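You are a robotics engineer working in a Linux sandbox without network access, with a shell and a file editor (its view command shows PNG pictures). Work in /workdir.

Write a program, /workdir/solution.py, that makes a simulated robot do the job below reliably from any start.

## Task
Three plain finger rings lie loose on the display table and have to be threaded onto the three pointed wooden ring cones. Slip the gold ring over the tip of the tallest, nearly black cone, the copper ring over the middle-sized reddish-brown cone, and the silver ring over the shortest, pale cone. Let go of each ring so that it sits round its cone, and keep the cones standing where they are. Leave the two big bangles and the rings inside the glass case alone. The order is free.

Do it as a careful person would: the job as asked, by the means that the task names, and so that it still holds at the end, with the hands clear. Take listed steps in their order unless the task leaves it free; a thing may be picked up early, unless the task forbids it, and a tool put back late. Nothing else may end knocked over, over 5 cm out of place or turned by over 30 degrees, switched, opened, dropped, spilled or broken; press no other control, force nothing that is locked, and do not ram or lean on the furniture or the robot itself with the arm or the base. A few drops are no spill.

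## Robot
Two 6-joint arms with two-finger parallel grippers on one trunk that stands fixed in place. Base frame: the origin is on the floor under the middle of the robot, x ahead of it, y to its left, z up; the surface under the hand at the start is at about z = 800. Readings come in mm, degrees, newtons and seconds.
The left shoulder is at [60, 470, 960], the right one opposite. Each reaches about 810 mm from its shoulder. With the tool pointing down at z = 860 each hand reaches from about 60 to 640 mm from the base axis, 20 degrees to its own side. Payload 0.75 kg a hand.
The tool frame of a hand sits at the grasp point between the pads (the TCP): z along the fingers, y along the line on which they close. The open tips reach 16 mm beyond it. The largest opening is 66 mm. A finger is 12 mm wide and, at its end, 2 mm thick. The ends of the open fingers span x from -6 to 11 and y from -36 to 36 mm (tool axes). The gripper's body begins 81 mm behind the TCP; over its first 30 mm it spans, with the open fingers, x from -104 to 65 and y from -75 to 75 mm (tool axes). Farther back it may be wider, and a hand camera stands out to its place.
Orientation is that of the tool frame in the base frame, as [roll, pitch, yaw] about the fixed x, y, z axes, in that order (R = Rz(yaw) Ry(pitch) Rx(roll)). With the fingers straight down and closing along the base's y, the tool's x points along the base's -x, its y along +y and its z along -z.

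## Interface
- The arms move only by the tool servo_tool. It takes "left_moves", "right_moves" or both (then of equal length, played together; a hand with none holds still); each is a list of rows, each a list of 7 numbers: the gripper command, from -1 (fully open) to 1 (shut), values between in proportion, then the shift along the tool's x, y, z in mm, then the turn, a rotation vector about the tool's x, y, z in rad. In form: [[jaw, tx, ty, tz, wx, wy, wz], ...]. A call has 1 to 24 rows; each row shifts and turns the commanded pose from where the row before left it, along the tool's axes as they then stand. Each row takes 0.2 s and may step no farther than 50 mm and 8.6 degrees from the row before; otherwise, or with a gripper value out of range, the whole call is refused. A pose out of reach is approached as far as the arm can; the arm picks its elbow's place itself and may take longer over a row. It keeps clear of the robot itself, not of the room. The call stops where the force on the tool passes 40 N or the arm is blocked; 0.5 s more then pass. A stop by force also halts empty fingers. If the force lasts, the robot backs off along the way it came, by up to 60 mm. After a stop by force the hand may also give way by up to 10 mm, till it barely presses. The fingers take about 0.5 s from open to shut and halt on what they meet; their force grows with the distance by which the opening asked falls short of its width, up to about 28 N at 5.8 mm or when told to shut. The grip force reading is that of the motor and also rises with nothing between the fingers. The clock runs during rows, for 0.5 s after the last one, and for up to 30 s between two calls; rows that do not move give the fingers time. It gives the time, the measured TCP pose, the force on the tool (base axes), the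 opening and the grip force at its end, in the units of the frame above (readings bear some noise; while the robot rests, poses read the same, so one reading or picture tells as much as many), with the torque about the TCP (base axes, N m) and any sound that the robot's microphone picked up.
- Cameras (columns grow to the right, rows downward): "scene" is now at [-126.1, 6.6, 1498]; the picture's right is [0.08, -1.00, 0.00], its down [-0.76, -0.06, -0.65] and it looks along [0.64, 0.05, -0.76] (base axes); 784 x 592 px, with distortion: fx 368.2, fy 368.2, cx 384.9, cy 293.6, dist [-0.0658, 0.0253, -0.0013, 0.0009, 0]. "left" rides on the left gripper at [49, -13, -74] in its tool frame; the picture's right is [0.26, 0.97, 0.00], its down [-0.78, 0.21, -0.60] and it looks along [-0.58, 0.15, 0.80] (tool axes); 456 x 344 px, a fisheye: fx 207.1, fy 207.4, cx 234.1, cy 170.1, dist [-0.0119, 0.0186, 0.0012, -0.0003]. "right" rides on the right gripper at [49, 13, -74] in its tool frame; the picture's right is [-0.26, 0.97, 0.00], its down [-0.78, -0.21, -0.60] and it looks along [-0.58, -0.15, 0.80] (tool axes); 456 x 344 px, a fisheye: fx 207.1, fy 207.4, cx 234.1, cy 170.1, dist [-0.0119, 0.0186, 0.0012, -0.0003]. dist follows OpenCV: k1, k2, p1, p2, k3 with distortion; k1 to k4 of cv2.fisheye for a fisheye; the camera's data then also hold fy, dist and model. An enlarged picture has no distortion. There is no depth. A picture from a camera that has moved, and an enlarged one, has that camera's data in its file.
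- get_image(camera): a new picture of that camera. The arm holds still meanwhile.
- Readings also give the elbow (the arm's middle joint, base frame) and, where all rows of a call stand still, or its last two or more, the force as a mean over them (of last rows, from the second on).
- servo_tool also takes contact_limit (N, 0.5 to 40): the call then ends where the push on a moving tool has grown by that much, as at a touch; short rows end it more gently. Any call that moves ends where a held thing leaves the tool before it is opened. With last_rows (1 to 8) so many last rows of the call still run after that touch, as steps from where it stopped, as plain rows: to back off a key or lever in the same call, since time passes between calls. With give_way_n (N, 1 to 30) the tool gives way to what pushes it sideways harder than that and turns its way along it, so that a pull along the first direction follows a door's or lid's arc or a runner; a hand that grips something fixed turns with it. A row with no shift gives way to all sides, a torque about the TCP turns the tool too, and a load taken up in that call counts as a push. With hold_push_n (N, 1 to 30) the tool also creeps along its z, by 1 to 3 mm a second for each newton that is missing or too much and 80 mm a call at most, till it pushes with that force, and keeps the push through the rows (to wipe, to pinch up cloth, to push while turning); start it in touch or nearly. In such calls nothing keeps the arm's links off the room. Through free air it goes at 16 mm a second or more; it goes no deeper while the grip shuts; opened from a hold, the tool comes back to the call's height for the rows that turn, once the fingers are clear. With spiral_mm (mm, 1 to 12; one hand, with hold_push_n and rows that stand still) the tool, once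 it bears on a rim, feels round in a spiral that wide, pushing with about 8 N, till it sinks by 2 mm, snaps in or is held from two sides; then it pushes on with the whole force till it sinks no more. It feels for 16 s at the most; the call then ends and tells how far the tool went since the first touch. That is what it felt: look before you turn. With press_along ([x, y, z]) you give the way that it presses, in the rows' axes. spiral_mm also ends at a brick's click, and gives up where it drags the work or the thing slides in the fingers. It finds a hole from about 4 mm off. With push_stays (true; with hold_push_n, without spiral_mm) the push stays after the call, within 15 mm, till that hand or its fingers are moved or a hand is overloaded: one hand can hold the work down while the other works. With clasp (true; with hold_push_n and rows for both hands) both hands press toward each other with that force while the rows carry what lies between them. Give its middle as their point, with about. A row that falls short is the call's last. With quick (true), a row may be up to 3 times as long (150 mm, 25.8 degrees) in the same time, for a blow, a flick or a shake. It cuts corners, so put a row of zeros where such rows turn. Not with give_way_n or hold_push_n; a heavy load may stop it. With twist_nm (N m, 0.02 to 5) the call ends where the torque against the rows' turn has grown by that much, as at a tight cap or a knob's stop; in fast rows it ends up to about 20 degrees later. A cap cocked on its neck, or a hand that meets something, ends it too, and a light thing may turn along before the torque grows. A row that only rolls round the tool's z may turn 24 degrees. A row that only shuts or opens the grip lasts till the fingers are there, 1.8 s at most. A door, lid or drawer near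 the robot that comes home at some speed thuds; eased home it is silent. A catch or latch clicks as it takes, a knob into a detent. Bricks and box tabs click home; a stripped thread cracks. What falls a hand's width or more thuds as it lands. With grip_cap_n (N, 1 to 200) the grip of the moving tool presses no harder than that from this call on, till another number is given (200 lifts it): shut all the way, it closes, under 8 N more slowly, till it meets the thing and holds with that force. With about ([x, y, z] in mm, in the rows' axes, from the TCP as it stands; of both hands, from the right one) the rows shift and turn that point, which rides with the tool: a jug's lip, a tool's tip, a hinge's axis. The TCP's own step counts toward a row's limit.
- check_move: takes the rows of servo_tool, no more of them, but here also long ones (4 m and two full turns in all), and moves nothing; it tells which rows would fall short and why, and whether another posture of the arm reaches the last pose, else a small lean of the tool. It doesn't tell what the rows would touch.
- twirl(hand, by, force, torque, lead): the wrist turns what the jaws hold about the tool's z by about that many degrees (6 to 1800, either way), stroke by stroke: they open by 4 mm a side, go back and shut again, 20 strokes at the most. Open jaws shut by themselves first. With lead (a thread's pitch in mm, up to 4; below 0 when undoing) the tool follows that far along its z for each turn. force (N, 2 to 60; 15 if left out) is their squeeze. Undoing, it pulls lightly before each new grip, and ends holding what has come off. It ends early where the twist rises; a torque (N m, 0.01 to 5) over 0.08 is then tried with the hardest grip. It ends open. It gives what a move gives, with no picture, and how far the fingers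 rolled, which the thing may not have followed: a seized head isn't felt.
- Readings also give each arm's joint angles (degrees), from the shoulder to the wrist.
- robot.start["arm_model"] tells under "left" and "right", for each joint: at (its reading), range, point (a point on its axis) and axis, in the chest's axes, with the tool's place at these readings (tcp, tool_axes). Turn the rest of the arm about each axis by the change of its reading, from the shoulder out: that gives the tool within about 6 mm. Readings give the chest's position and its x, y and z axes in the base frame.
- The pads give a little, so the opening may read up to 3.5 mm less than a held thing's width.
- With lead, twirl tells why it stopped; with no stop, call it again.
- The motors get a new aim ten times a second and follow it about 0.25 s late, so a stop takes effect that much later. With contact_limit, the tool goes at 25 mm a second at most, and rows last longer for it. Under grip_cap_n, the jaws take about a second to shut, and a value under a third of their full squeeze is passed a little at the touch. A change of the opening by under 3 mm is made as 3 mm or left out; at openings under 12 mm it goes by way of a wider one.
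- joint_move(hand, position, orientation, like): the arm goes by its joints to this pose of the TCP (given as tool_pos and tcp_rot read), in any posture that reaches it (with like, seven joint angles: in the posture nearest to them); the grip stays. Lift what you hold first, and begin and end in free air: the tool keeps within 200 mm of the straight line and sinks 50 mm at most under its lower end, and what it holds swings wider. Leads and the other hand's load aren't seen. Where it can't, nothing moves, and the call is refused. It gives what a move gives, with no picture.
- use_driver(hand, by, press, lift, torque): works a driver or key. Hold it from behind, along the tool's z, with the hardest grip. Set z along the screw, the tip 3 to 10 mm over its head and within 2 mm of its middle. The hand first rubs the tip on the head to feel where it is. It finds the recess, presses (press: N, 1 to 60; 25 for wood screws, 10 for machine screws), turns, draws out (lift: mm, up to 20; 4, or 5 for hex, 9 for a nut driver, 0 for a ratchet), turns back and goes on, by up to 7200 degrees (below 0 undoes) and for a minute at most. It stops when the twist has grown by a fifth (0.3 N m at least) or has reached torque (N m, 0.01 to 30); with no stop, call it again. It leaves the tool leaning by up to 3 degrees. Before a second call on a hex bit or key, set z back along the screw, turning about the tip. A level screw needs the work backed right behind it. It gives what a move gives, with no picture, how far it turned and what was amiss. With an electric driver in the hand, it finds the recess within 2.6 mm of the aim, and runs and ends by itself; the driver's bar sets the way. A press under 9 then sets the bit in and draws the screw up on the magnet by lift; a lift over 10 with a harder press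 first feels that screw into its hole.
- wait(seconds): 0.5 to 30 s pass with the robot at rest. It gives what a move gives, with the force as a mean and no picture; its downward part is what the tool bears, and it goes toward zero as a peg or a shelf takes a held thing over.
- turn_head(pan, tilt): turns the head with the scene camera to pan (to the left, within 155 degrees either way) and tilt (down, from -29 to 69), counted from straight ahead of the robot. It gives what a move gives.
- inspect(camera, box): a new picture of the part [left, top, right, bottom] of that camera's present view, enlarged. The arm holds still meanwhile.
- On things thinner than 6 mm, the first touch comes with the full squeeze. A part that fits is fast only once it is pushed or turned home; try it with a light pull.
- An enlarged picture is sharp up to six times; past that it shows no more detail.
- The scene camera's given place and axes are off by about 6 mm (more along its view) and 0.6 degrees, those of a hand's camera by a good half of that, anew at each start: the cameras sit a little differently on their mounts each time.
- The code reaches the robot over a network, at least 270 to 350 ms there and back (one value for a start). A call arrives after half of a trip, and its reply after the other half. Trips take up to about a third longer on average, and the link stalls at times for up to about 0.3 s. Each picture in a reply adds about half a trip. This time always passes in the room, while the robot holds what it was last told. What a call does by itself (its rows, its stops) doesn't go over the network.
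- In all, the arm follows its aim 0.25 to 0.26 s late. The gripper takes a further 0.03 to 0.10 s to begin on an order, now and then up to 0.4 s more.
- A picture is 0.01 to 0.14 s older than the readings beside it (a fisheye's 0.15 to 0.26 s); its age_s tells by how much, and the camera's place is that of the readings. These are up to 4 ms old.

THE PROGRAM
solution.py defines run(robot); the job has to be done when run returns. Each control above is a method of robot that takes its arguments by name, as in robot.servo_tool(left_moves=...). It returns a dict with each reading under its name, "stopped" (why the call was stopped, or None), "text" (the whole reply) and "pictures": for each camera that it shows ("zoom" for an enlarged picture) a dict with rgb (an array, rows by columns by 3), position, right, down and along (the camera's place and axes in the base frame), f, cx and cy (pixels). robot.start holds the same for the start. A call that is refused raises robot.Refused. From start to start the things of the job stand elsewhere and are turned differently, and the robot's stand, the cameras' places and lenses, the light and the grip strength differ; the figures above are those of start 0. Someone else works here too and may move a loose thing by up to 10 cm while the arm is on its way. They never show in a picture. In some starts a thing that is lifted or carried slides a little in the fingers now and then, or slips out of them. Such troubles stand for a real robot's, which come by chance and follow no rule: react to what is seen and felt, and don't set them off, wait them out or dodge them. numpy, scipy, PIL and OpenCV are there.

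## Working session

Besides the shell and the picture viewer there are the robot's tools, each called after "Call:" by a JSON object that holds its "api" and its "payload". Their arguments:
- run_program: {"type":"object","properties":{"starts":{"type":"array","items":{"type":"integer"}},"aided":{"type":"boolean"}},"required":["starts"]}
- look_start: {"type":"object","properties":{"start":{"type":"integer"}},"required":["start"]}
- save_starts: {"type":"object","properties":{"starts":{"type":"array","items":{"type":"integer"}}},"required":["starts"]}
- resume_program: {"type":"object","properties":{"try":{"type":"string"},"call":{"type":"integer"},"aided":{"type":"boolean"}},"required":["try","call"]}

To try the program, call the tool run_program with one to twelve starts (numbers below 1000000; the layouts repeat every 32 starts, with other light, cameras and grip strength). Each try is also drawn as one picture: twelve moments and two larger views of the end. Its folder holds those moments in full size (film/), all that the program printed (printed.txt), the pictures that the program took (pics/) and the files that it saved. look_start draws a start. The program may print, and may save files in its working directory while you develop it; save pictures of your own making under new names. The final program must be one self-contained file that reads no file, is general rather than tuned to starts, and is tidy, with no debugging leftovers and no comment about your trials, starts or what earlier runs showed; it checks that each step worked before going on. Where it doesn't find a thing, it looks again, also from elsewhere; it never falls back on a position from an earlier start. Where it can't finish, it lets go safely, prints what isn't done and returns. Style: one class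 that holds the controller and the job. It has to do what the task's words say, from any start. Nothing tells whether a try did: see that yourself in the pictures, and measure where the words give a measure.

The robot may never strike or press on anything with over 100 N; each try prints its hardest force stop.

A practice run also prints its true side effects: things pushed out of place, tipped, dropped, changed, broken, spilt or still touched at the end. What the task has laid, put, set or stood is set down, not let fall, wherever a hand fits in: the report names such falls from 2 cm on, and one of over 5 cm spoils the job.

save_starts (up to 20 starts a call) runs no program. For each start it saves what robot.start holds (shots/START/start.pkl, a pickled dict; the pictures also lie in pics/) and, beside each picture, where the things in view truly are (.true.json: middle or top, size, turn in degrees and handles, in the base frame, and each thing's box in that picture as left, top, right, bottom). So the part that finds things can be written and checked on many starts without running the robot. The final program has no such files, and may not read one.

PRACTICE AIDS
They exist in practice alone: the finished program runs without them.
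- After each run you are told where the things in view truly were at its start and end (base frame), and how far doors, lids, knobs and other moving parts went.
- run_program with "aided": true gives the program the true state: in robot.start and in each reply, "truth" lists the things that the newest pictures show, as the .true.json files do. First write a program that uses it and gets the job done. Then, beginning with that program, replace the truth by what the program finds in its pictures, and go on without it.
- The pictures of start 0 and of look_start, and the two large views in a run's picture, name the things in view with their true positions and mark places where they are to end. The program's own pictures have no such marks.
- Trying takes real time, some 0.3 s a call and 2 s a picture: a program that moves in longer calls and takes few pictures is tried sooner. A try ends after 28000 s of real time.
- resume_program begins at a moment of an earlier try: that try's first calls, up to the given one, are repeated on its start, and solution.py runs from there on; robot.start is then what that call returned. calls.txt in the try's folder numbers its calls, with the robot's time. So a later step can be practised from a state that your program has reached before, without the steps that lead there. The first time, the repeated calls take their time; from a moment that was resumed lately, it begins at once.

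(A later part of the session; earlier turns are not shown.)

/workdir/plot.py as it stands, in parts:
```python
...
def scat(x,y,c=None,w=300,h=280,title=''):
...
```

```bash
cd /workdir; mkdir -p src; cat > src/ctl0.py <<'E'
from types import SimpleNamespace
import pickle
import cv2
import numpy as np
from scipy.spatial.transform import Rotation
HANDS=("left","right")
JOINTS=[0,1,3,4,5,6]
MIN_SLACK=np.radians([0.25,1.4,0.9,0.1,0.4,0.1])
GRIP=np.array([0,0,13.5]); UP=np.array([0,0,1.]); MAX_OPENING=66.
def turn(v): return Rotation.from_rotvec(v).as_matrix()
def turn_vector(m): return Rotation.from_matrix(m).as_rotvec()
def tool_axes(heading,lean):
    return Rotation.from_euler("yz",[-lean,heading],degrees=True).as_matrix()@np.diag([-1.,1,-1])
def cube(c,r): return np.array(c)+np.array([[i,j,k] for i in(-1,1) for j in(-1,1) for k in(-1,1)])*np.array(r)
def forward(arm,angles):
    rot,shift,axes,points=np.eye(3),np.zeros(3),[],[]
    for axis,point,angle in zip(arm.joint_axes,arm.joint_points,angles-arm.model_angles):
        axes.append(rot@axis); points.append(rot@point+shift)
        step=turn(axis*angle)
        shift=shift+rot@(point-step@point); rot=rot@step
    position=rot@arm.model_tcp+shift
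    return position,rot@arm.model_axes,np.hstack([np.cross(axes,position-np.array(points)),axes]).T
def inverse(arm,position,axes,angles):
    for _ in range(30):
        p,R,jac=forward(arm,angles)
        e=np.r_[position-p,turn_vector(axes@R.T)]
        if np.abs(e).max()<1e-5: break
        angles=angles+np.clip(np.linalg.solve(jac,e),-.2,.2)
    return angles
class C:
    def __init__(s,robot):
        s.robot=robot; st=robot.start; s.arms={}; s.pics=[]; s.log=[]
        s.scene=st['pictures']['scene']
        for h in HANDS:
            m=st['arm_model'][h]; o=np.array(st['chest position'])
            a=s.arms[h]=SimpleNamespace(name=h,model_angles=np.radians(m['at'])[JOINTS],joint_points=np.array(m['point'])[JOINTS]+o,joint_axes=np.array(m['axis'])[JOINTS],model_tcp=m['tcp']+o,model_axes=Rotation.from_matrix(np.transpose(m['tool_axes'])).as_matrix(),opening=66.)
            a.joint_axes/=np.linalg.norm(a.joint_axes,axis=1)[:,None]
        s.read(st)
        for h,a in s.arms.items():
            a.command=a.angles.copy(); a.lag_low=-MIN_SLACK/2; a.lag_high=MIN_SLACK/2; a.shoulder=a.joint_points[1]
            c=a.lens=st['pictures'][h]
            a.eye=a.axes.T@(c['position']-a.position); a.eye_axes=np.array([c['right'],c['down'],c['along']])@a.axes
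    def read(s,r):
        s.r=r
        for h,a in s.arms.items():
            a.position=np.array(r[h+'_tool_pos'],float); a.axes=Rotation.from_euler('xyz',r[h+'_tcp_rot'],degrees=True).as_matrix()
            a.angles=inverse(a,a.position,a.axes,np.radians(r[h+'_joint angles'])[JOINTS]); a.width=r[h+'_width']; a.grip=a.position+a.axes@GRIP
    def play(s,a,commands):
        rows=[]; p,R,_=forward(a,a.command)
        for q in commands:
            p1,R1,_=forward(a,q)
            rows.append([float(v) for v in(1-2*a.opening/MAX_OPENING,*(R.T@(p1-p)),*turn_vector(R.T@R1))]); p,R=p1,R1
        a.command=commands[-1]
        for i in range(0,len(rows),24):
            s.read(s.robot.servo_tool(**{a.name+'_moves':rows[i:i+24]}))
            if s.r['stopped']: print('STOP',s.r['stopped'])
    def follow(s,a,path):
        lag=a.command-a.angles; before=a.angles; commands=[]; way=np.zeros(6)
        far=np.abs(path[-1]-before)[:3].max()>np.radians(12)
        for q in path:
            step=q-before; moving=np.abs(step)>1e-4
            way=np.where(moving,np.sign(step),way)
            lag=np.where(way>0,a.lag_high,np.where(way<0,a.lag_low,lag))
            if not commands: commands.append(before+lag)
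            commands.append(q+lag); before=q
        s.play(a,commands+commands[-1:]*2)
        lag=a.command-a.angles
        slack=MIN_SLACK if far else np.maximum(MIN_SLACK,np.where(way>0,lag-a.lag_low,a.lag_high-lag))
        a.lag_low=np.where(way<0,lag,np.where(way>0,lag-slack,a.lag_low))
        a.lag_high=np.where(way>0,lag,np.where(way<0,lag+slack,a.lag_high))
        s.log.append((a.name,path[-1],a.angles,way,a.lag_low,a.lag_high))
    def glide(s,a,goal,axes,pace=25.):
        sw=turn_vector(axes@a.axes.T); goal=np.array(goal,float)
        n=int(np.ceil(1.5*max(np.linalg.norm(goal-a.grip)/pace,np.linalg.norm(sw)/0.09)))+1
        path=[]; q=a.angles
        for t in np.arange(1,n+1)/n:
            t=t*t*(3-2*t); R=turn(sw*t)@a.axes
            q=inverse(a,a.grip+t*(goal-a.grip)-R@GRIP,R,q); path.append(q)
        s.follow(a,path)
    def nudge(s,a,goal):
        j=forward(a,a.angles)[2]; j=j[:3]+np.cross(j[3:].T,a.axes@GRIP).T
        d=np.zeros(6); d[[0,2,4]]=np.linalg.solve(j[:,[0,2,4]],goal-a.grip)
        d[np.abs(d)*np.linalg.norm(j,axis=0)<0.25]=0
        s.follow(a,[a.angles+d*t for t in(.5,1)])
    def reach(s,a,goal,axes,pace=25.,tol=.6):
        s.glide(a,goal,axes,pace); out=[np.round(a.grip-goal,1)]
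        for _ in range(4):
            e=np.linalg.norm(goal-a.grip)
            if e<tol: break
            if e>5: s.glide(a,goal,axes,4)
            else: s.nudge(a,goal)
            out.append(np.round(a.grip-goal,1))
        s.notes.append(' '.join(map(str,out))+' rot %.1f'%np.degrees(np.linalg.norm(turn_vector(axes@a.axes.T))))
    notes=[]
    def heading(s,a,p): return np.degrees(np.arctan2(p[1]-a.shoulder[1],p[0]-a.shoulder[0]))
    def park(s,a): s.glide(a,[300,a.shoulder[1],1050],tool_axes(0,0))
    def zoom(s,a,pts,tag,**kw):
        c=a.lens if a else s.scene
        loc=((pts-a.position)@a.axes-a.eye)@a.eye_axes.T if a else (pts-c['position'])@np.array([c['right'],c['down'],c['along']]).T
        K=np.array([[c['f'],0,c['cx']],[0,c.get('fy',c['f']),c['cy']],[0,0,1.]])
        f=cv2.fisheye.projectPoints if c.get('model')=='fisheye' else cv2.projectPoints
        uv=f(loc[None],np.zeros(3),np.zeros(3),K,np.array(c['dist'],float))[0].reshape(-1,2); H,W=c['rgb'].shape[:2]
        lo=np.clip(uv.min(0),0,[W-10,H-10]); hi=np.clip(uv.max(0),10,[W,H])
        r=s.robot.inspect(camera=a.name if a else 'scene',box=[int(lo[0]),int(lo[1]),int(hi[0]),int(hi[1])])
        s.pics.append(dict(tag=tag,pic=r['pictures']['zoom'],box=(lo,hi),arm=a and dict(name=a.name,position=a.position,axes=a.axes,width=a.width,eye=a.eye,eye_axes=a.eye_axes,angles=a.angles),**kw))
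    def save(s): pickle.dump(dict(pics=s.pics,log=s.log,notes=s.notes,start=dict(s.robot.start),scene=s.scene),open('data.pkl','wb'))
E
cat src/ctl0.py > solution.py; cat >> solution.py <<'E'
def run(robot):
    s=C(robot); T=robot.start['truth']; rng=np.random.default_rng(0)
    rings=[np.array(t['centre']) for t in T if t['name']=='plain ring']; cones=[np.array(t['centre'][:2]+[t['foot_top_z'][1]]) for t in T if t['name']=='ring cone']
    for a in s.arms.values(): s.park(a)
    robot.turn_head(pan=0,tilt=55); s.scene=robot.get_image(camera='scene')['pictures']['scene']
    for y in(-450,-150,150,450): s.zoom(None,cube([400,y,800],[200,190,0]),'tile')
    for k in range(3):
        s.zoom(None,cube(rings[k],[50,50,0]),'sring',k=k,true=rings[k])
    for k in (0,1,2):
        a=min(s.arms.values(),key=lambda a:np.linalg.norm(a.shoulder-rings[k])+np.linalg.norm(a.shoulder-cones[k])) if k==1 else s.arms[HANDS[k//2]]
        d=max(np.linalg.norm((a.shoulder-p)[:2]) for p in(rings[k],cones[k])); lean=max(0,np.degrees(np.arcsin((d-530)/216)))
        a.opening=40
        for p,tag in((rings[k],'ring'),(cones[k],'cone')):
            R=tool_axes(s.heading(a,p),lean)
            s.glide(a,[p[0],p[1],940],R)
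            close=tag=='ring' and min(np.linalg.norm((c-p)[:2]) for c in cones)<105
            for z in ((100,) if close else (100,50,22) if tag=='ring' else (45,20)):
                s.reach(a,p+UP*z,R,8)
                s.zoom(a,np.vstack([cube([p[0],p[1],800],[40,40,0]),a.position+cube([0,0,12],[8,26,4])@a.axes.T]),tag,k=k,true=p,z=z)
            if tag=='ring' and not close:
                for i in range(3):
                    s.reach(a,p+UP*z+rng.normal(size=3)*[3,3,1],R,4)
                    s.zoom(a,np.vstack([cube([p[0],p[1],800],[25,25,0]),a.position+cube([0,0,12],[8,26,4])@a.axes.T]),tag,k=k,true=p,z=z)
            s.glide(a,[p[0],p[1],940],R)
        s.park(a)
    a=s.arms['left']
    for hd in(0,-90):
        s.glide(a,[330,200,1000],tool_axes(hd,0)); s.zoom(None,cube(a.position+UP*50,[90,110,70]),'hand',pose=(a.position,a.axes,a.width))
    s.save()
E
```

```text
(no output)
```

Call:
{"api": "run_program", "payload": {"starts": [1,4,20,23], "aided": true}}

```text
start 1: the program ran to its end; ended at 336 s after 170 calls; force stops 0; side effects: none; picture: runs/006_start1/film.png
truly, at the start (base frame, mm): plain ring middle [392.0, 51.0, 802.0], turned 147.0 degrees; ring cone middle [434.0, 241.0, 842.0], turned 177.0 degrees; plain ring middle [265.0, 6.0, 802.0], turned -33.0 degrees; ring cone middle [477.0, -19.0, 835.0], turned 88.0 degrees; plain ring middle [253.0, -114.0, 802.0], turned -100.0 degrees; ring cone middle [281.0, -232.0, 825.0], turned 137.0 degrees; jewellery tray middle [522.0, -160.0, 808.0], turned -90.0 degrees; copper bangle middle [520.0, 78.0, 806.0], turned -90.0 degrees; sponge middle [520.0, -400.0, 816.0]; silver bangle middle [520.0, 178.0, 806.0], turned -90.0 degrees; ring box lid middle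 [525.0, 298.0, 829.0], turned -96.0 degrees; ring box middle [525.0, 298.0, 816.0], turned -96.0 degrees
truly, at the end (base frame, mm): plain ring middle [452.0, 66.0, 802.0], turned 147.0 degrees; ring cone middle [434.0, 241.0, 842.0], turned 177.0 degrees; plain ring middle [265.0, 6.0, 802.0], turned -33.0 degrees; ring cone middle [477.0, -19.0, 835.0], turned 88.0 degrees; plain ring middle [253.0, -114.0, 802.0], turned -100.0 degrees; ring cone middle [281.0, -232.0, 825.0], turned 137.0 degrees; silver bangle middle [520.0, 178.0, 806.0], turned -90.0 degrees; ring box lid middle [525.0, 298.0, 829.0], turned -96.0 degrees; ring box middle [525.0, 298.0, 816.0], turned -96.0 degrees; copper bangle middle [520.0, 78.0, 806.0], turned -90.0 degrees; ring box lid middle [525.0, 388.0, 829.0], turned -82.0 degrees; sponge middle [520.0, -400.0, 816.0]; ring box middle [525.0, 388.0, 816.0], turned -82.0 degrees; earring card middle [520.0, -530.0, 803.0], turned -96.0 degrees; card wallet middle [520.0, -660.0, 804.0], turned -83.0 degrees

start 4: the program ran to its end; ended at 357 s after 177 calls; force stops 0; side effects: none; picture: runs/006_start4/film.png
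truly, at the start (base frame, mm): plain ring middle [269.0, 99.0, 802.0], turned -171.0 degrees; ring cone middle [350.0, 256.0, 842.0], turned 43.0 degrees; plain ring middle [260.0, -165.0, 802.0], turned 124.0 degrees; ring cone middle [288.0, -18.0, 835.0], turned -24.0 degrees; plain ring middle [257.0, -316.0, 802.0], turned 85.0 degrees; ring cone middle [393.0, -133.0, 825.0], turned 131.0 degrees; copper bangle middle [467.0, 100.0, 806.0], turned -90.0 degrees; silver bangle middle [467.0, 200.0, 806.0], turned -90.0 degrees; jewellery tray middle [522.0, -210.0, 808.0], turned -90.0 degrees; ring box lid middle [472.0, 320.0, 829.0], turned -96.0 degrees; ring box middle [472.0, 320.0, 816.0], turned -96.0 degrees; sponge middle [520.0, -450.0, 816.0]; ring box lid middle [472.0, 410.0, 829.0], turned -82.0 degrees; ring box middle [472.0, 410.0, 816.0], turned -82.0 degrees; round palm bag middle [714.0, -19.0, 819.0], turned -90.0 degrees
truly, at the end (base frame, mm): plain ring middle [269.0, 99.0, 802.0], turned -171.0 degrees; ring cone middle [350.0, 256.0, 842.0], turned 43.0 degrees; plain ring middle [260.0, -165.0, 802.0], turned 124.0 degrees; ring cone middle [288.0, -18.0, 835.0], turned -24.0 degrees; plain ring middle [257.0, -316.0, 802.0], turned 85.0 degrees; ring cone middle [393.0, -133.0, 825.0], turned 131.0 degrees; silver bangle middle [467.0, 200.0, 806.0], turned -90.0 degrees; ring box lid middle [472.0, 320.0, 829.0], turned -96.0 degrees; copper bangle middle [467.0, 100.0, 806.0], turned -90.0 degrees; ring box middle [472.0, 320.0, 816.0], turned -96.0 degrees; ring box lid middle [472.0, 410.0, 829.0], turned -82.0 degrees; ring box middle [472.0, 410.0, 816.0], turned -82.0 degrees; sponge middle [520.0, -450.0, 816.0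]; earring card middle [520.0, -580.0, 803.0], turned -96.0 degrees; card wallet middle [520.0, -710.0, 804.0], turned -83.0 degrees; jewellery tray middle [522.0, -210.0, 808.0], turned -90.0 degrees

start 20: the program ran to its end; ended at 249 s after 118 calls; force stops 0; side effects: none; picture: runs/006_start20/film.png
truly, at the start (base frame, mm): plain ring middle [293.0, 163.0, 802.0], turned 158.0 degrees; ring cone middle [409.0, 242.0, 842.0], turned -34.0 degrees; plain ring middle [354.0, -20.0, 802.0], turned -12.0 degrees; ring cone middle [342.0, 81.0, 835.0], turned 60.0 degrees; plain ring middle [343.0, -328.0, 802.0], turned -68.0 degrees; ring cone middle [476.0, -139.0, 825.0], turned 80.0 degrees; silver bangle middle [508.0, 200.0, 806.0], turned -90.0 degrees; ring box lid middle [513.0, 320.0, 829.0], turned -96.0 degrees; copper bangle middle [508.0, 100.0, 806.0], turned -90.0 degrees; ring box middle [513.0, 320.0, 816.0], turned -96.0 degrees; ring box lid middle [513.0, 410.0, 829.0], turned -82.0 degrees; ring box middle [513.0, 410.0, 816.0], turned -82.0 degrees; jewellery tray middle [572.0, -210.0, 808.0], turned -90.0 degrees
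truly, at the end (base frame, mm): plain ring middle [293.0, 163.0, 802.0], turned 158.0 degrees; ring cone middle [409.0, 242.0, 842.0], turned -34.0 degrees; plain ring middle [354.0, -20.0, 802.0], turned -12.0 degrees; ring cone middle [342.0, 81.0, 835.0], turned 60.0 degrees; plain ring middle [293.0, -398.0, 802.0], turned -65.0 degrees; ring cone middle [476.0, -139.0, 825.0], turned 80.0 degrees; silver bangle middle [508.0, 200.0, 806.0], turned -90.0 degrees; ring box lid middle [513.0, 320.0, 829.0], turned -96.0 degrees; ring box middle [513.0, 320.0, 816.0], turned -96.0 degrees; copper bangle middle [508.0, 100.0, 806.0], turned -90.0 degrees; ring box lid middle [513.0, 410.0, 829.0], turned -82.0 degrees; ring box middle [513.0, 410.0, 816.0], turned -82.0 degrees; sponge middle [570.0, -450.0, 816.0]; earring card middle [570.0, -580.0, 803.0], turned -96.0 degrees; card wallet middle [570.0, -710.0, 804.0], turned -83.0 degrees

start 23: the program ran to its end; ended at 323 s after 165 calls; force stops 0; side effects: none; picture: runs/006_start23/film.png
truly, at the start (base frame, mm): plain ring middle [246.0, 42.0, 802.0], turned 81.0 degrees; ring cone middle [384.0, 144.0, 842.0], turned -15.0 degrees; plain ring middle [312.0, -175.0, 802.0], turned 152.0 degrees; ring cone middle [431.0, -36.0, 835.0], turned 98.0 degrees; plain ring middle [277.0, -394.0, 802.0], turned -33.0 degrees; ring cone middle [419.0, -274.0, 825.0], turned -56.0 degrees; copper bangle middle [520.0, 48.0, 806.0], turned -90.0 degrees; sponge middle [520.0, -350.0, 816.0]; silver bangle middle [520.0, 148.0, 806.0], turned -90.0 degrees; jewellery tray middle [522.0, -110.0, 808.0], turned -90.0 degrees; earring card middle [520.0, -480.0, 803.0], turned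 -96.0 degrees; ring box lid middle [525.0, 268.0, 829.0], turned -96.0 degrees; ring box middle [525.0, 268.0, 816.0], turned -96.0 degrees; card wallet middle [520.0, -610.0, 804.0], turned -83.0 degrees; bead brooch middle [710.0, -377.0, 813.0], turned -90.0 degrees; ring box lid middle [525.0, 358.0, 829.0], turned -82.0 degrees
truly, at the end (base frame, mm): plain ring middle [230.0, 132.0, 802.0], turned 75.0 degrees; ring cone middle [384.0, 144.0, 842.0], turned -15.0 degrees; plain ring middle [312.0, -175.0, 802.0], turned 152.0 degrees; ring cone middle [431.0, -36.0, 835.0], turned 98.0 degrees; plain ring middle [277.0, -394.0, 802.0], turned -33.0 degrees; ring cone middle [419.0, -274.0, 825.0], turned -56.0 degrees; ring box lid middle [525.0, 268.0, 829.0], turned -96.0 degrees; silver bangle middle [520.0, 148.0, 806.0], turned -90.0 degrees; ring box middle [525.0, 268.0, 816.0], turned -96.0 degrees; ring box lid middle [525.0, 358.0, 829.0], turned -82.0 degrees; copper bangle middle [520.0, 48.0, 806.0], turned -90.0 degrees; ring box middle [525.0, 358.0, 816.0], turned -82.0 degrees; earring card middle [520.0, -480.0, 803.0], turned -96.0 degrees; sponge middle [520.0, -350.0, 816.0]; card wallet middle [520.0, -610.0, 804.0], turned -83.0 degrees; jewellery tray middle [522.0, -110.0, 808.0], turned -90.0 degrees
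truly, parts that move: long glass case lid turns from 0 (shut) to 105 (open) degrees: -0 at the start, -0 to -0 on the way, -0 at the end
```

```bash
cd /workdir; cat > sheet.py <<'E'
import pickle,sys,cv2,numpy as np
def sheet(ims,out,cols,h,labels=None):
    o=[]
    for i,a in enumerate(ims):
        a=np.ascontiguousarray(a); w=int(a.shape[1]*h/a.shape[0]); a=cv2.resize(a,(w,h),interpolation=cv2.INTER_AREA if h<a.shape[0] else cv2.INTER_CUBIC)
        if labels:
            for j,l in enumerate(str(labels[i]).split('\n')): cv2.putText(a,l,(3,12+12*j),0,.4,(255,255,255),1)
        o.append(a)
    W=max(a.shape[1] for a in o); o=[np.pad(a,((0,0),(0,W-a.shape[1]),(0,0))) for a in o]
    while len(o)%cols:o.append(o[0]*0)
    cv2.imwrite(out,np.vstack([np.hstack(o[i:i+cols]) for i in range(0,len(o),cols)])[...,::-1])
def load(n): return pickle.load(open(f'runs/{n}/data.pkl','rb'))
E
python3 -c "
from sheet import *
d=load('006_start4'); print('\n'.join(n.replace('  ',' ') for n in d['notes']))
P=[p for p in d['pics'] if p['arm']]; print([p['pic']['rgb'].shape for p in P][:6])
sheet([p['pic']['rgb'] for p in P],'v/a.png',8,230,[(p['tag'],p['z']) for p in P])
P=[p for p in d['pics'] if p['tag']=='hand']
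sheet([p['pic']['rgb'] for p in P],'v/b.png',2,700)
"
```

```text
[1.8 0.4 0.9] [-0.8 0.5 -2.9] [ 0.8 -0.2 1.7] [-0.1 -0.7 0.1] [-0.1 0.6 -0.9] rot 0.5
[-0.9 0.2 -1.5] [-0.7 1.4 -1.3] [-0.4 0.8 0.5] [ 0.2 0.6 -0.5] [-0.4 -1.8 1.2] rot 0.2
[ 1. -0.2 1.5] [-0.4 1. -0.5] [ 0.7 -1.6 0. ] [-0.9 -0.4 0. ] [-1.1 0.  0. ] rot 0.1
[-1.2 0.7 -0.6] [-0.5 -0.4 -0.3] [-0.4 0.2 -0.2] rot 0.3
[ 1.7 -0.3 0.7] [-1.5 0.3 -1.2] [0.8 2.8 0. ] [ 1. -0.2 0.7] [ 0.1 -2.7 0. ] rot 0.7
[ 0.9 1.1 -1.8] [ 0.2 -0.2 -0.7] [-0.5 0.8 -0.3] [-0.2 -0.4 0.5] [-0.8 1.5 -2.2] rot 0.9
[-0.9 0.5 3.3] [0.4 0.3 0.6] [-0.4 -0.4 -0.8] [-0.4 -0.2 0.5] [ 1.6 -0.3 0.7] rot 1.3
[-0.9 -0.1 0.8] [-0.7 -0.  0.1] [ 0.1 0.4 -1.5] [0. 0.7 0.5] [-0.4 0. -0.4] rot 0.5
[-0.7 0.3 0. ] [-1.3 -0.3 -1.7] [0.2 1.2 0. ] [0.7 0.8 0. ] [ 1.2 0.3 -0.4] rot 0.4
[-0.7 -2.6 -2.8] [-1.3 1.8 1.7] [-0.2 -3. -2.6] [-0.6 0.  0.5] [-0.7 -0.8 -0.9] rot 0.8
[ 1.2 1.4 -0.1] [-1. -2.2 -2.2] [-0.1 0.4 1.3] [-1.2 -1.9 -1.5] [1.9 1. 1.4] rot 0.3
[-1.  0.3 -2.7] [1.6 0.3 1. ] [-1.  0.9 -0.2] [0.5 0.9 1. ] [-1.2 -3.4 -1.2] rot 0.9
[ 0.2 -0.8 2.2] [1.3 1.5 1. ] [0.3 1.4 0.3] [-0.3 -3.9 -1.6] [1.7 4.8 2.5] rot 1.9
[0.3 0.8 2.6] [ 0.2 -0.9 -1.4] [0.4 1.5 1.4] [-1.6 -2.6 -2.7] [1. 0.8 1.1] rot 0.4
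[-0.2 -0.2 -2.6] [-0.8 0.7 -0.2] [-0.8 0.9 0.1] [-0.1 0.8 0.4] [-1.6 -2.9 -3.1] rot 1.2
[1.1 0.5 5. ] [ 0.6 0.9 -0.3] [0.6 1.7 0.1] [-0.1 1.4 1. ] [-0.4 -0.5 -0.8] rot 0.4
[-1.4 0.5 0.2] [-0.4 -0.8 -0.8] [1.7 1.5 1.4] [-1.2 -0. -1.5] [0.9 0.1 0.7] rot 0.3
[-1.2 -1.7 1.3] [-1.6 1.6 -2.3] [1.8 0.3 1.8] [-1.1 -0.6 -0.9] [0.9 1.5 0.7] rot 0.2
[-2.9 -3.2 -3.3] [1.8 4.6 3.5] [-1.6 -3. -0.8] [3.1 2.3 0.5] [-4.6 -3.5 -2.6] rot 1.5
[2.4 1.9 0. ] [ 0.4 0.5 -0.1] [ 0.4 0.5 -0.1] [-1.7 -0.4 -0.6] [ 0.7 -0.2 -0.2] rot 0.9
[-1.5 -0.6 -0.6] [2.4 0.5 0.6] [-3.6 -2.3 -1.4] [2.9 1.9 1. ] [-2.3 -0.7 -0.8] rot 0.8
[2. 1.1 0.6] [-4.4 -2.7 -2.5] [4.3 3.2 2.4] [-4. -2.5 -0.6] [4. 1.9 1.2] rot 1.2
[ 0. -0.9 0.4] [-1.3 0.5 -1.4] [-0.1 -1.8 -1.3] [0.7 1.2 2.7] [-1.2 -0.8 -2.2] rot 0.6
[0.4 1. 3.2] [-0.5 -1.5 -3. ] [1. 1.1 3.8] [-1.8 -1.5 -3.8] [0.6 1.3 1.7] rot 0.2
[(456, 456, 3), (456, 456, 3), (456, 456, 3), (456, 456, 3), (456, 456, 3), (456, 456, 3)]
```

View /workdir/v/a.png

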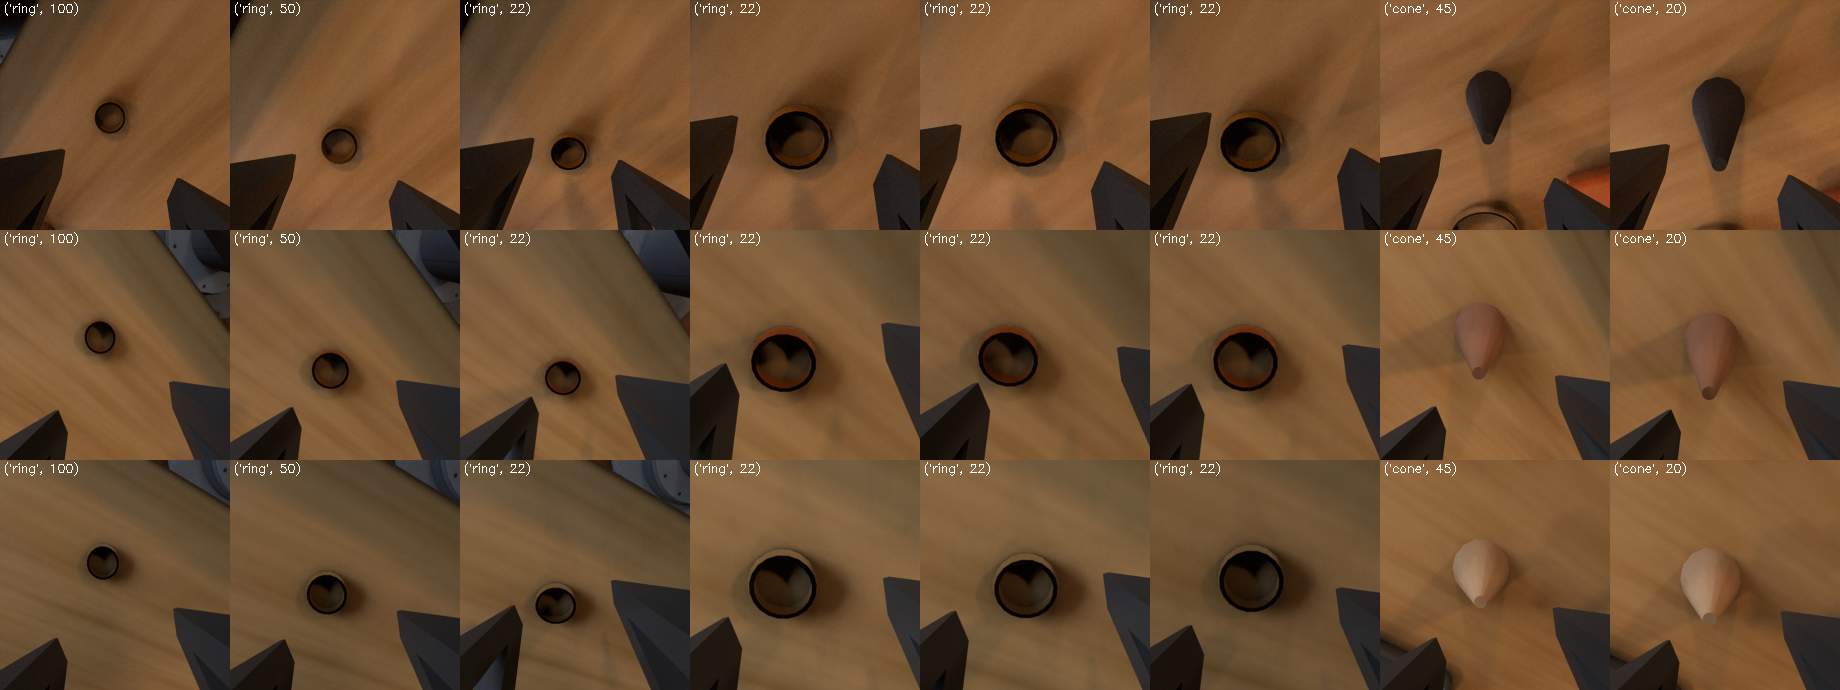

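View /workdir/v/b.png

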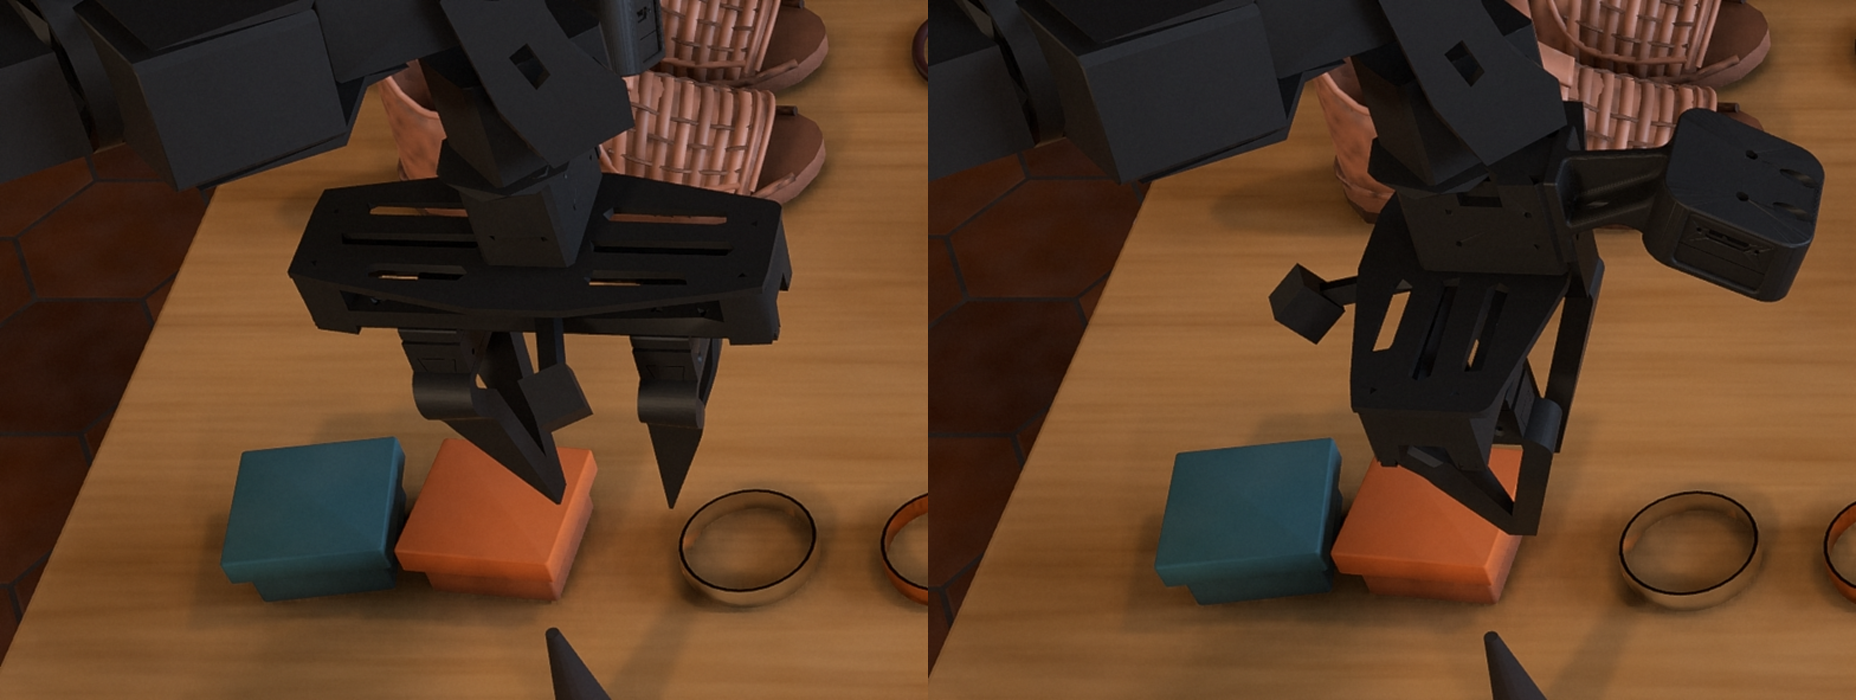

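```bash
cd /workdir; cat > an4.py <<'E'
from sheet import *
np.set_printoptions(precision=2,suppress=True,linewidth=200,sign=' ',floatmode='fixed')
d=load(sys.argv[1]); L=d['log']
for i in range(int(sys.argv[2]),int(sys.argv[3])):
    n,goal,q,way,lo,hi=L[i][:6]; q0=L[i-1][2]
    D=np.degrees
    print(i,' | '.join('%5.2f %5.2f [%5.2f %5.2f]'%(D(goal-q0)[j],D(q-q0)[j],D(lo)[j],D(hi)[j]) for j in(0,1,2,4)))
E
python3 an4.py 006_start4 100 126
```

```text
100  0.00  0.08 [-0.37 -0.12] |  0.00  0.06 [-0.79  1.27] | -0.23 -0.47 [-0.09  0.81] |  0.12  0.12 [-0.60 -0.19]
101 -0.30 -0.47 [-0.20  0.05] |  4.58  4.75 [-0.79  1.10] |  2.32  3.07 [-0.84  0.06] | -6.81 -7.32 [-0.08  0.32]
102  0.16  0.73 [-0.77 -0.52] | -0.17 -0.46 [-0.50  1.10] | -0.75 -1.37 [-0.21  0.69] |  0.52  0.84 [-0.40 -0.00]
103 -0.57 -1.06 [-0.27 -0.02] |  0.29  0.12 [-0.50  1.27] |  0.63  1.07 [-0.66  0.24] | -0.32 -0.30 [-0.43 -0.00]
104  0.33  0.47 [-0.42 -0.17] |  0.00  0.58 [-0.50  1.27] | -0.23 -1.11 [ 0.22  1.12] | -0.35  0.03 [-0.80 -0.00]
105  0.00  0.04 [-0.42 -0.17] |  0.00  0.04 [-0.50  1.27] |  0.14  0.87 [-0.51  0.39] |  0.76  0.79 [-0.80 -0.03]
106  0.37  0.37 [-0.42 -0.17] |  0.03  0.39 [-0.50  0.90] | -0.78 -1.25 [-0.04  0.86] | -0.76 -0.85 [-0.71 -0.03]
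107  0.00 -0.14 [-0.42 -0.17] |  0.00  0.11 [-0.50  0.90] |  0.00 -0.11 [-0.04  0.86] |  0.81  0.80 [-0.71 -0.02]
108  0.00  0.00 [-0.42 -0.17] |  0.00  0.00 [-0.50  0.90] |  0.00  0.00 [-0.04  0.86] |  0.21  0.00 [-0.71  0.19]
109  0.00  0.37 [-0.42 -0.17] |  0.00  0.16 [-0.50  0.90] |  0.00 -0.05 [-0.04  0.86] |  0.21  0.59 [-0.71 -0.18]
110 -0.16 -0.36 [-0.22  0.03] |  0.00  0.01 [-0.50  0.90] | -0.17 -0.13 [-0.07  0.86] | -0.07 -0.28 [-0.51 -0.11]
111 -1.19 -0.83 [-0.58  0.03] | -0.86 -0.78 [-0.58  0.90] |  0.90  0.96 [-0.10  0.80] | -0.94 -0.68 [-0.77 -0.11]
112 -0.10 -0.43 [-0.25  0.03] |  0.00  0.03 [-0.58  0.90] | -0.16 -0.39 [ 0.13  1.03] | -0.10 -0.25 [-0.62 -0.11]
113  0.23  0.34 [-0.33 -0.08] |  0.00 -0.07 [-0.58  0.90] |  0.18  0.67 [-0.36  0.54] |  0.21  0.40 [-0.70 -0.30]
114 -0.09 -0.01 [-0.41 -0.08] |  0.00  0.09 [-0.58  0.90] | -0.40 -0.80 [ 0.04  0.94] | -0.32 -0.49 [-0.53 -0.13]
115  0.07  0.19 [-0.45 -0.20] |  0.00 -0.12 [-0.58  0.90] |  0.29  0.67 [-0.33  0.57] |  0.33  0.25 [-0.53 -0.05]
116  0.15  0.07 [-0.45 -0.12] |  0.24  0.53 [-0.79  0.61] | -0.20 -0.77 [ 0.23  1.13] | -0.43 -0.06 [-0.89 -0.05]
117  0.07  0.22 [-0.51 -0.26] |  0.00  0.05 [-0.79  0.61] |  0.19  0.85 [-0.43  0.47] |  0.22  0.20 [-0.89 -0.03]
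118 -0.14 -0.17 [-0.49 -0.24] | -0.35 -0.39 [-0.75  0.65] | -0.28 -0.92 [ 0.21  1.11] | -0.57 -0.69 [-0.78 -0.03]
119  0.03  0.15 [-0.60 -0.35] |  0.04 -0.30 [-0.75  0.99] |  0.64  1.24 [-0.39  0.51] |  0.12  0.36 [-0.78 -0.28]
120 -0.12 -0.41 [-0.31 -0.06] |  0.00  0.16 [-0.75  0.99] | -0.17 -0.72 [ 0.15  1.05] | -0.90 -1.05 [-0.63 -0.23]
121  0.62  0.62 [-0.31 -0.06] | -15.26 -15.27 [-0.74  0.66] | -11.15 -11.18 [ 0.19  1.09] | 27.50 27.44 [-0.57 -0.17]
122  7.32  7.40 [-0.38 -0.13] | 41.14 41.47 [-1.07  0.33] | -52.37 -52.30 [ 0.12  1.02] | 11.32 11.32 [-0.57 -0.17]
123 -0.07 -0.15 [-0.30 -0.05] |  1.92  2.07 [-1.22  0.18] |  5.13  4.80 [ 0.12  1.34] | -7.45 -6.87 [-1.15 -0.17]
124  0.08  0.24 [-0.47 -0.22] |  0.00  0.05 [-1.22  0.18] |  0.08  0.28 [ 0.12  1.13] | -0.27 -0.43 [-0.99 -0.17]
125 -0.16 -0.39 [-0.24  0.01] |  0.00 -0.01 [-1.22  0.18] | -0.28 -0.00 [-0.16  1.13] |  0.26  0.21 [-0.99 -0.13]
```

```bash
cd /workdir; cat src/ctl0.py > solution.py; cat >> solution.py <<'E'
def run(robot):
    s=C(robot)
    for a in s.arms.values(): s.park(a)
    a=s.arms['right']; p=np.array([330,-200,930.]); s.glide(a,p,tool_axes(s.heading(a,p),0)); s.log=[]
    for j,st in((0,.08),(1,.3),(2,.15),(4,.12)):
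        for sg in [1]*10+[-1]*20+[1]*10:
            q=a.command.copy(); q[j]+=np.radians(st*sg)
            s.play(a,[q,q,q]); s.log.append((j,q,a.angles,s.r['right_joint angles'],s.r['right_mean force']))
    s.save()
E
cat > an5.py <<'E'
from sheet import *; from plot import *
d=load(sys.argv[1]); L=d['log']; G=[]
for j in(0,1,2,4):
    l=[x for x in L if x[0]==j]; c=np.degrees([x[1] for x in l]); q=np.degrees([x[2] for x in l]); n=len(l)
    col=[0]*10+[1]*20+[2]*10
    G.append(np.hstack([scat(c[:,j]-c[0,j],q[:,j]-c[0,j],col,h=230,title=f'j{j}')]+[scat(np.r_[range(n),range(n)],np.r_[c[:,k]-c[0,k],q[:,k]-c[0,k]],[5]*n+col,h=230,title=f'j{k} t') for k in(0,1,2,3,4)]))
cv2.imwrite('v/a.png',np.vstack(G))
E
```

```text
(no output)
```

Call:
{"api": "run_program", "payload": {"starts": [4], "aided": true}}

```text
start 4: the program ran to its end; ended at 256 s after 164 calls; force stops 0; side effects: none; picture: runs/007_start4/film.png
truly, at the start (base frame, mm): plain ring middle [269.0, 99.0, 802.0], turned -171.0 degrees; ring cone middle [350.0, 256.0, 842.0], turned 43.0 degrees; plain ring middle [260.0, -165.0, 802.0], turned 124.0 degrees; ring cone middle [288.0, -18.0, 835.0], turned -24.0 degrees; plain ring middle [257.0, -316.0, 802.0], turned 85.0 degrees; ring cone middle [393.0, -133.0, 825.0], turned 131.0 degrees; copper bangle middle [467.0, 100.0, 806.0], turned -90.0 degrees; silver bangle middle [467.0, 200.0, 806.0], turned -90.0 degrees; jewellery tray middle [522.0, -210.0, 808.0], turned -90.0 degrees; ring box lid middle [472.0, 320.0, 829.0], turned -96.0 degrees; ring box middle [472.0, 320.0, 816.0], turned -96.0 degrees; sponge middle [520.0, -450.0, 816.0]; ring box lid middle [472.0, 410.0, 829.0], turned -82.0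 degrees; ring box middle [472.0, 410.0, 816.0], turned -82.0 degrees; round palm bag middle [714.0, -19.0, 819.0], turned -90.0 degrees
truly, at the end (base frame, mm): plain ring middle [269.0, 99.0, 802.0], turned -171.0 degrees; ring cone middle [350.0, 256.0, 842.0], turned 43.0 degrees; plain ring middle [260.0, -165.0, 802.0], turned 124.0 degrees; ring cone middle [288.0, -18.0, 835.0], turned -24.0 degrees; plain ring middle [257.0, -316.0, 802.0], turned 85.0 degrees; ring cone middle [393.0, -133.0, 825.0], turned 131.0 degrees; jewellery tray middle [522.0, -210.0, 808.0], turned -90.0 degrees; ring box lid middle [472.0, 410.0, 829.0], turned -82.0 degrees; ring box middle [472.0, 410.0, 816.0], turned -82.0 degrees; ring box lid middle [472.0, 320.0, 829.0], turned -96.0 degrees; ring box middle [472.0, 320.0, 816.0], turned -96.0 degrees; sponge middle [520.0, -450.0, 816.0]; copper bangle middle [467.0, 100.0, 806.0], turned -90.0 degrees; silver bangle middle [467.0, 200.0, 806.0], turned -90.0 degrees; basket lid middle [750.0, -220.0, 863.0], turned -90.0 degrees; small basket middle [749.0, -227.0, 828.0], turned -90.0 degrees
```

```bash
cd /workdir; python3 an5.py 007_start4
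```

```text
(no output)
```

View /workdir/v/a.png

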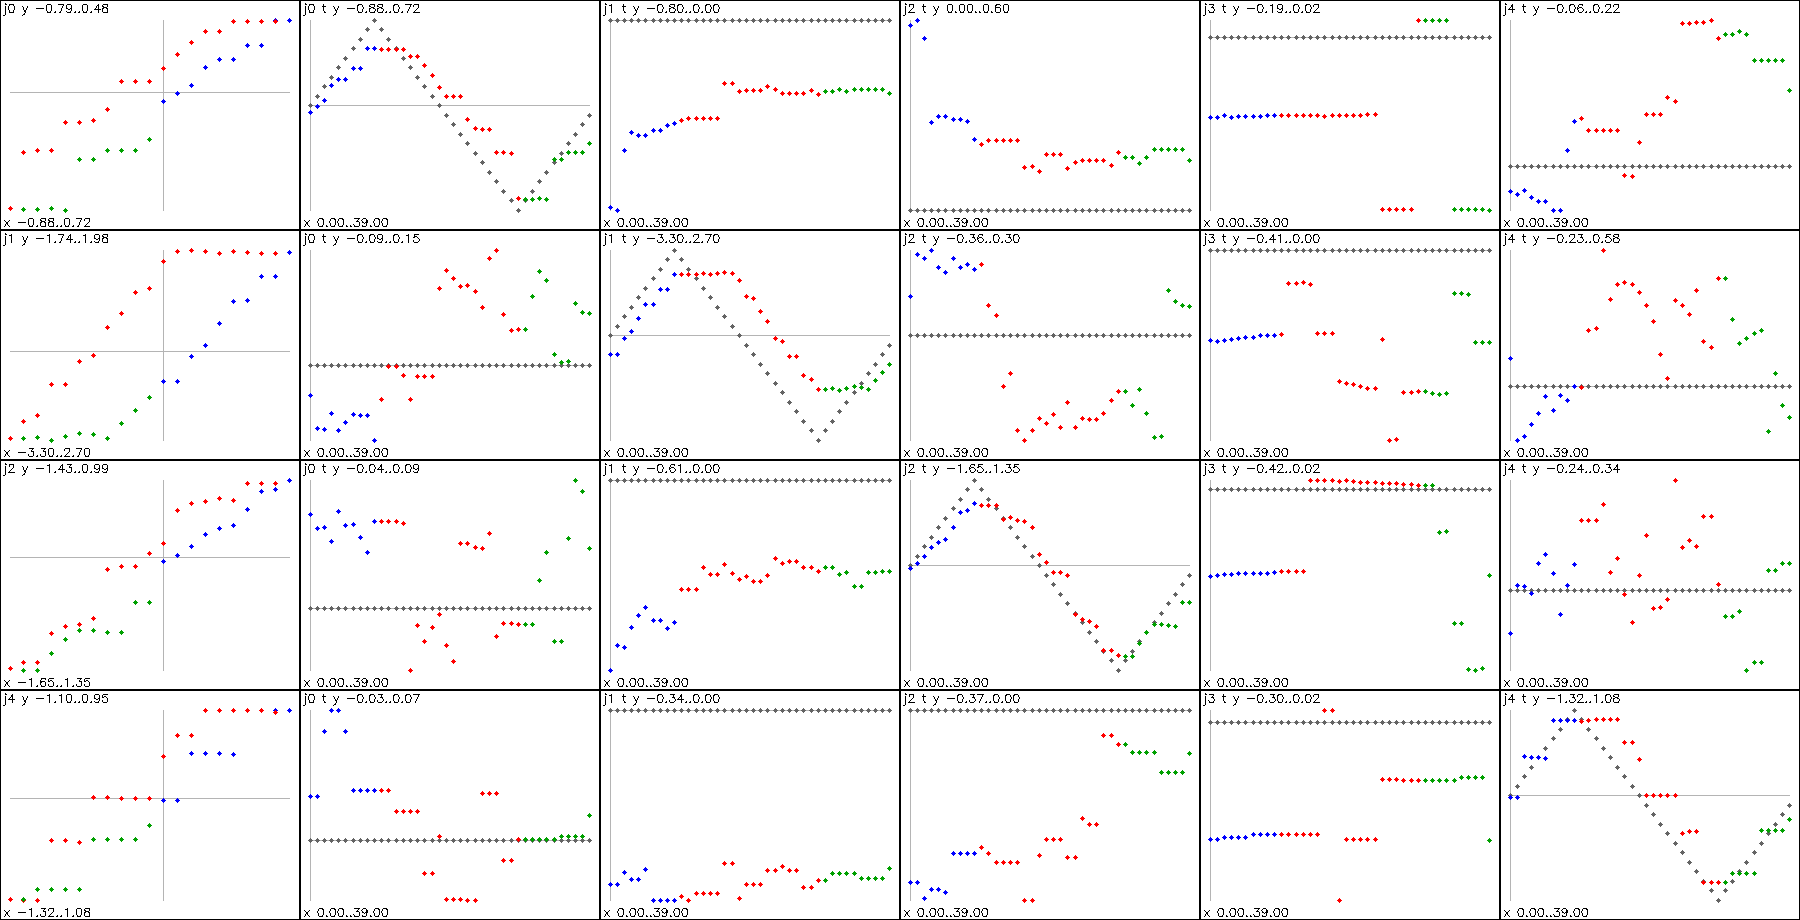

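```bash
cd /workdir; python3 -c "
from sheet import *
np.set_printoptions(precision=2,suppress=True,linewidth=200,sign=' ',floatmode='fixed')
L=load('007_start4')['log']
for x in L[18:36]+L[134:152]:
    j=x[0];print(j,'%.2f'%np.degrees(x[1][j]),np.degrees(x[2])[[0,1,2,4]],np.array(x[3])[[0,1,3,5]],np.round(x[4],1))
"
```

```text
0 45.61 [  45.77    8.46  101.93   69.27] [  45.80    8.40  102.00   69.20] [-6.60 -5.50 -1.50]
0 45.53 [  45.69    8.46  101.98   69.31] [  45.70    8.40  102.00   69.30] [-7.60 -6.80 -2.80]
0 45.45 [  45.69    8.46  101.98   69.31] [  45.70    8.40  102.00   69.30] [-7.90 -6.70 -3.00]
0 45.37 [  45.69    8.46  101.98   69.31] [  45.70    8.40  102.00   69.30] [-7.80 -7.10 -3.30]
0 45.29 [  45.50    8.48  101.94   69.33] [  45.50    8.40  102.00   69.40] [-8.60 -8.00 -3.80]
0 45.21 [  45.42    8.47  101.96   69.33] [  45.40    8.40  102.00   69.40] [-6.60 -5.20 -2.60]
0 45.13 [  45.41    8.45  101.96   69.44] [  45.40    8.40  102.00   69.50] [-7.00 -6.10 -1.80]
0 45.05 [  45.41    8.45  101.96   69.44] [  45.40    8.40  102.00   69.50] [-6.80 -5.80 -1.40]
0 44.97 [  45.22    8.45  101.96   69.44] [  45.20    8.40  101.90   69.50] [-7.80 -6.90 -1.60]
0 44.89 [  45.22    8.45  101.96   69.44] [  45.20    8.40  101.90   69.50] [-7.60 -6.60 -1.70]
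0 44.81 [  45.21    8.46  101.94   69.45] [  45.20    8.40  101.90   69.50] [-8.00 -6.90 -1.80]
0 44.73 [  44.83    8.44  101.99   69.42] [  44.80    8.40  101.90   69.50] [-5.90 -5.10 -1.40]
0 44.81 [  44.82    8.45  101.97   69.43] [  44.80    8.40  101.90   69.50] [-2.20 -1.40  1.40]
0 44.89 [  44.82    8.45  101.97   69.43] [  44.80    8.40  101.90   69.50] [-4.20 -4.30  0.70]
0 44.97 [  44.83    8.47  101.95   69.43] [  44.80    8.40  101.90   69.50] [-4.30 -4.40  0.70]
0 45.05 [  44.82    8.45  101.97   69.43] [  44.80    8.40  102.00   69.50] [-1.50 -2.50  1.70]
0 45.13 [  45.16    8.47  102.00   69.39] [  45.10    8.40  102.00   69.40] [-1.20 -2.20  1.80]
0 45.21 [  45.16    8.47  102.00   69.39] [  45.10    8.40  102.00   69.40] [-1.10 -1.40  2.00]
4 69.83 [  45.55    8.43  101.51   70.31] [  45.50    8.40  101.50   70.40] [-4.60 -4.90  1.70]
4 69.71 [  45.55    8.43  101.51   70.31] [  45.50    8.40  101.50   70.40] [-4.70 -4.60  1.80]
4 69.59 [  45.52    8.48  101.44   70.03] [  45.50    8.40  101.50   70.10] [-2.50 -1.70  3.70]
4 69.47 [  45.52    8.48  101.44   70.03] [  45.50    8.40  101.50   70.10] [-2.40 -1.50  3.10]
4 69.35 [  45.54    8.42  101.53   69.80] [  45.50    8.40  101.50   69.90] [-3.30 -3.00  2.70]
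4 69.23 [  45.50    8.45  101.56   69.35] [  45.50    8.40  101.60   69.40] [ 2.30  2.70  4.90]
4 69.11 [  45.50    8.45  101.56   69.35] [  45.50    8.40  101.60   69.40] [ 2.80  3.60  5.20]
4 68.99 [  45.50    8.45  101.56   69.35] [  45.50    8.40  101.60   69.40] [-2.50 -2.70  1.20]
4 68.87 [  45.50    8.47  101.52   69.36] [  45.50    8.40  101.60   69.30] [ 1.40  0.60  3.90]
4 68.75 [  45.50    8.47  101.52   69.36] [  45.50    8.40  101.60   69.30] [-1.40 -1.50  3.10]
4 68.63 [  45.56    8.48  101.60   68.88] [  45.50    8.40  101.60   68.90] [ 1.00  2.20  3.60]
4 68.51 [  45.56    8.47  101.59   68.89] [  45.50    8.40  101.60   68.90] [-1.40 -1.20  3.30]
4 68.39 [  45.56    8.47  101.59   68.89] [  45.50    8.40  101.60   68.90] [-1.90 -2.00  3.40]
4 68.27 [  45.52    8.44  101.76   68.25] [  45.50    8.40  101.70   68.30] [ 0.80  0.90  3.40]
4 68.15 [  45.52    8.44  101.76   68.25] [  45.50    8.40  101.70   68.30] [-1.50 -1.30  1.30]
4 68.03 [  45.53    8.46  101.74   68.26] [  45.50    8.40  101.70   68.30] [-4.90 -3.70  0.20]
4 68.15 [  45.53    8.46  101.74   68.26] [  45.50    8.40  101.70   68.30] [-4.60 -3.80  0.20]
4 68.27 [  45.53    8.47  101.72   68.36] [  45.50    8.40  101.70   68.40] [-5.60 -5.40 -1.60]
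```

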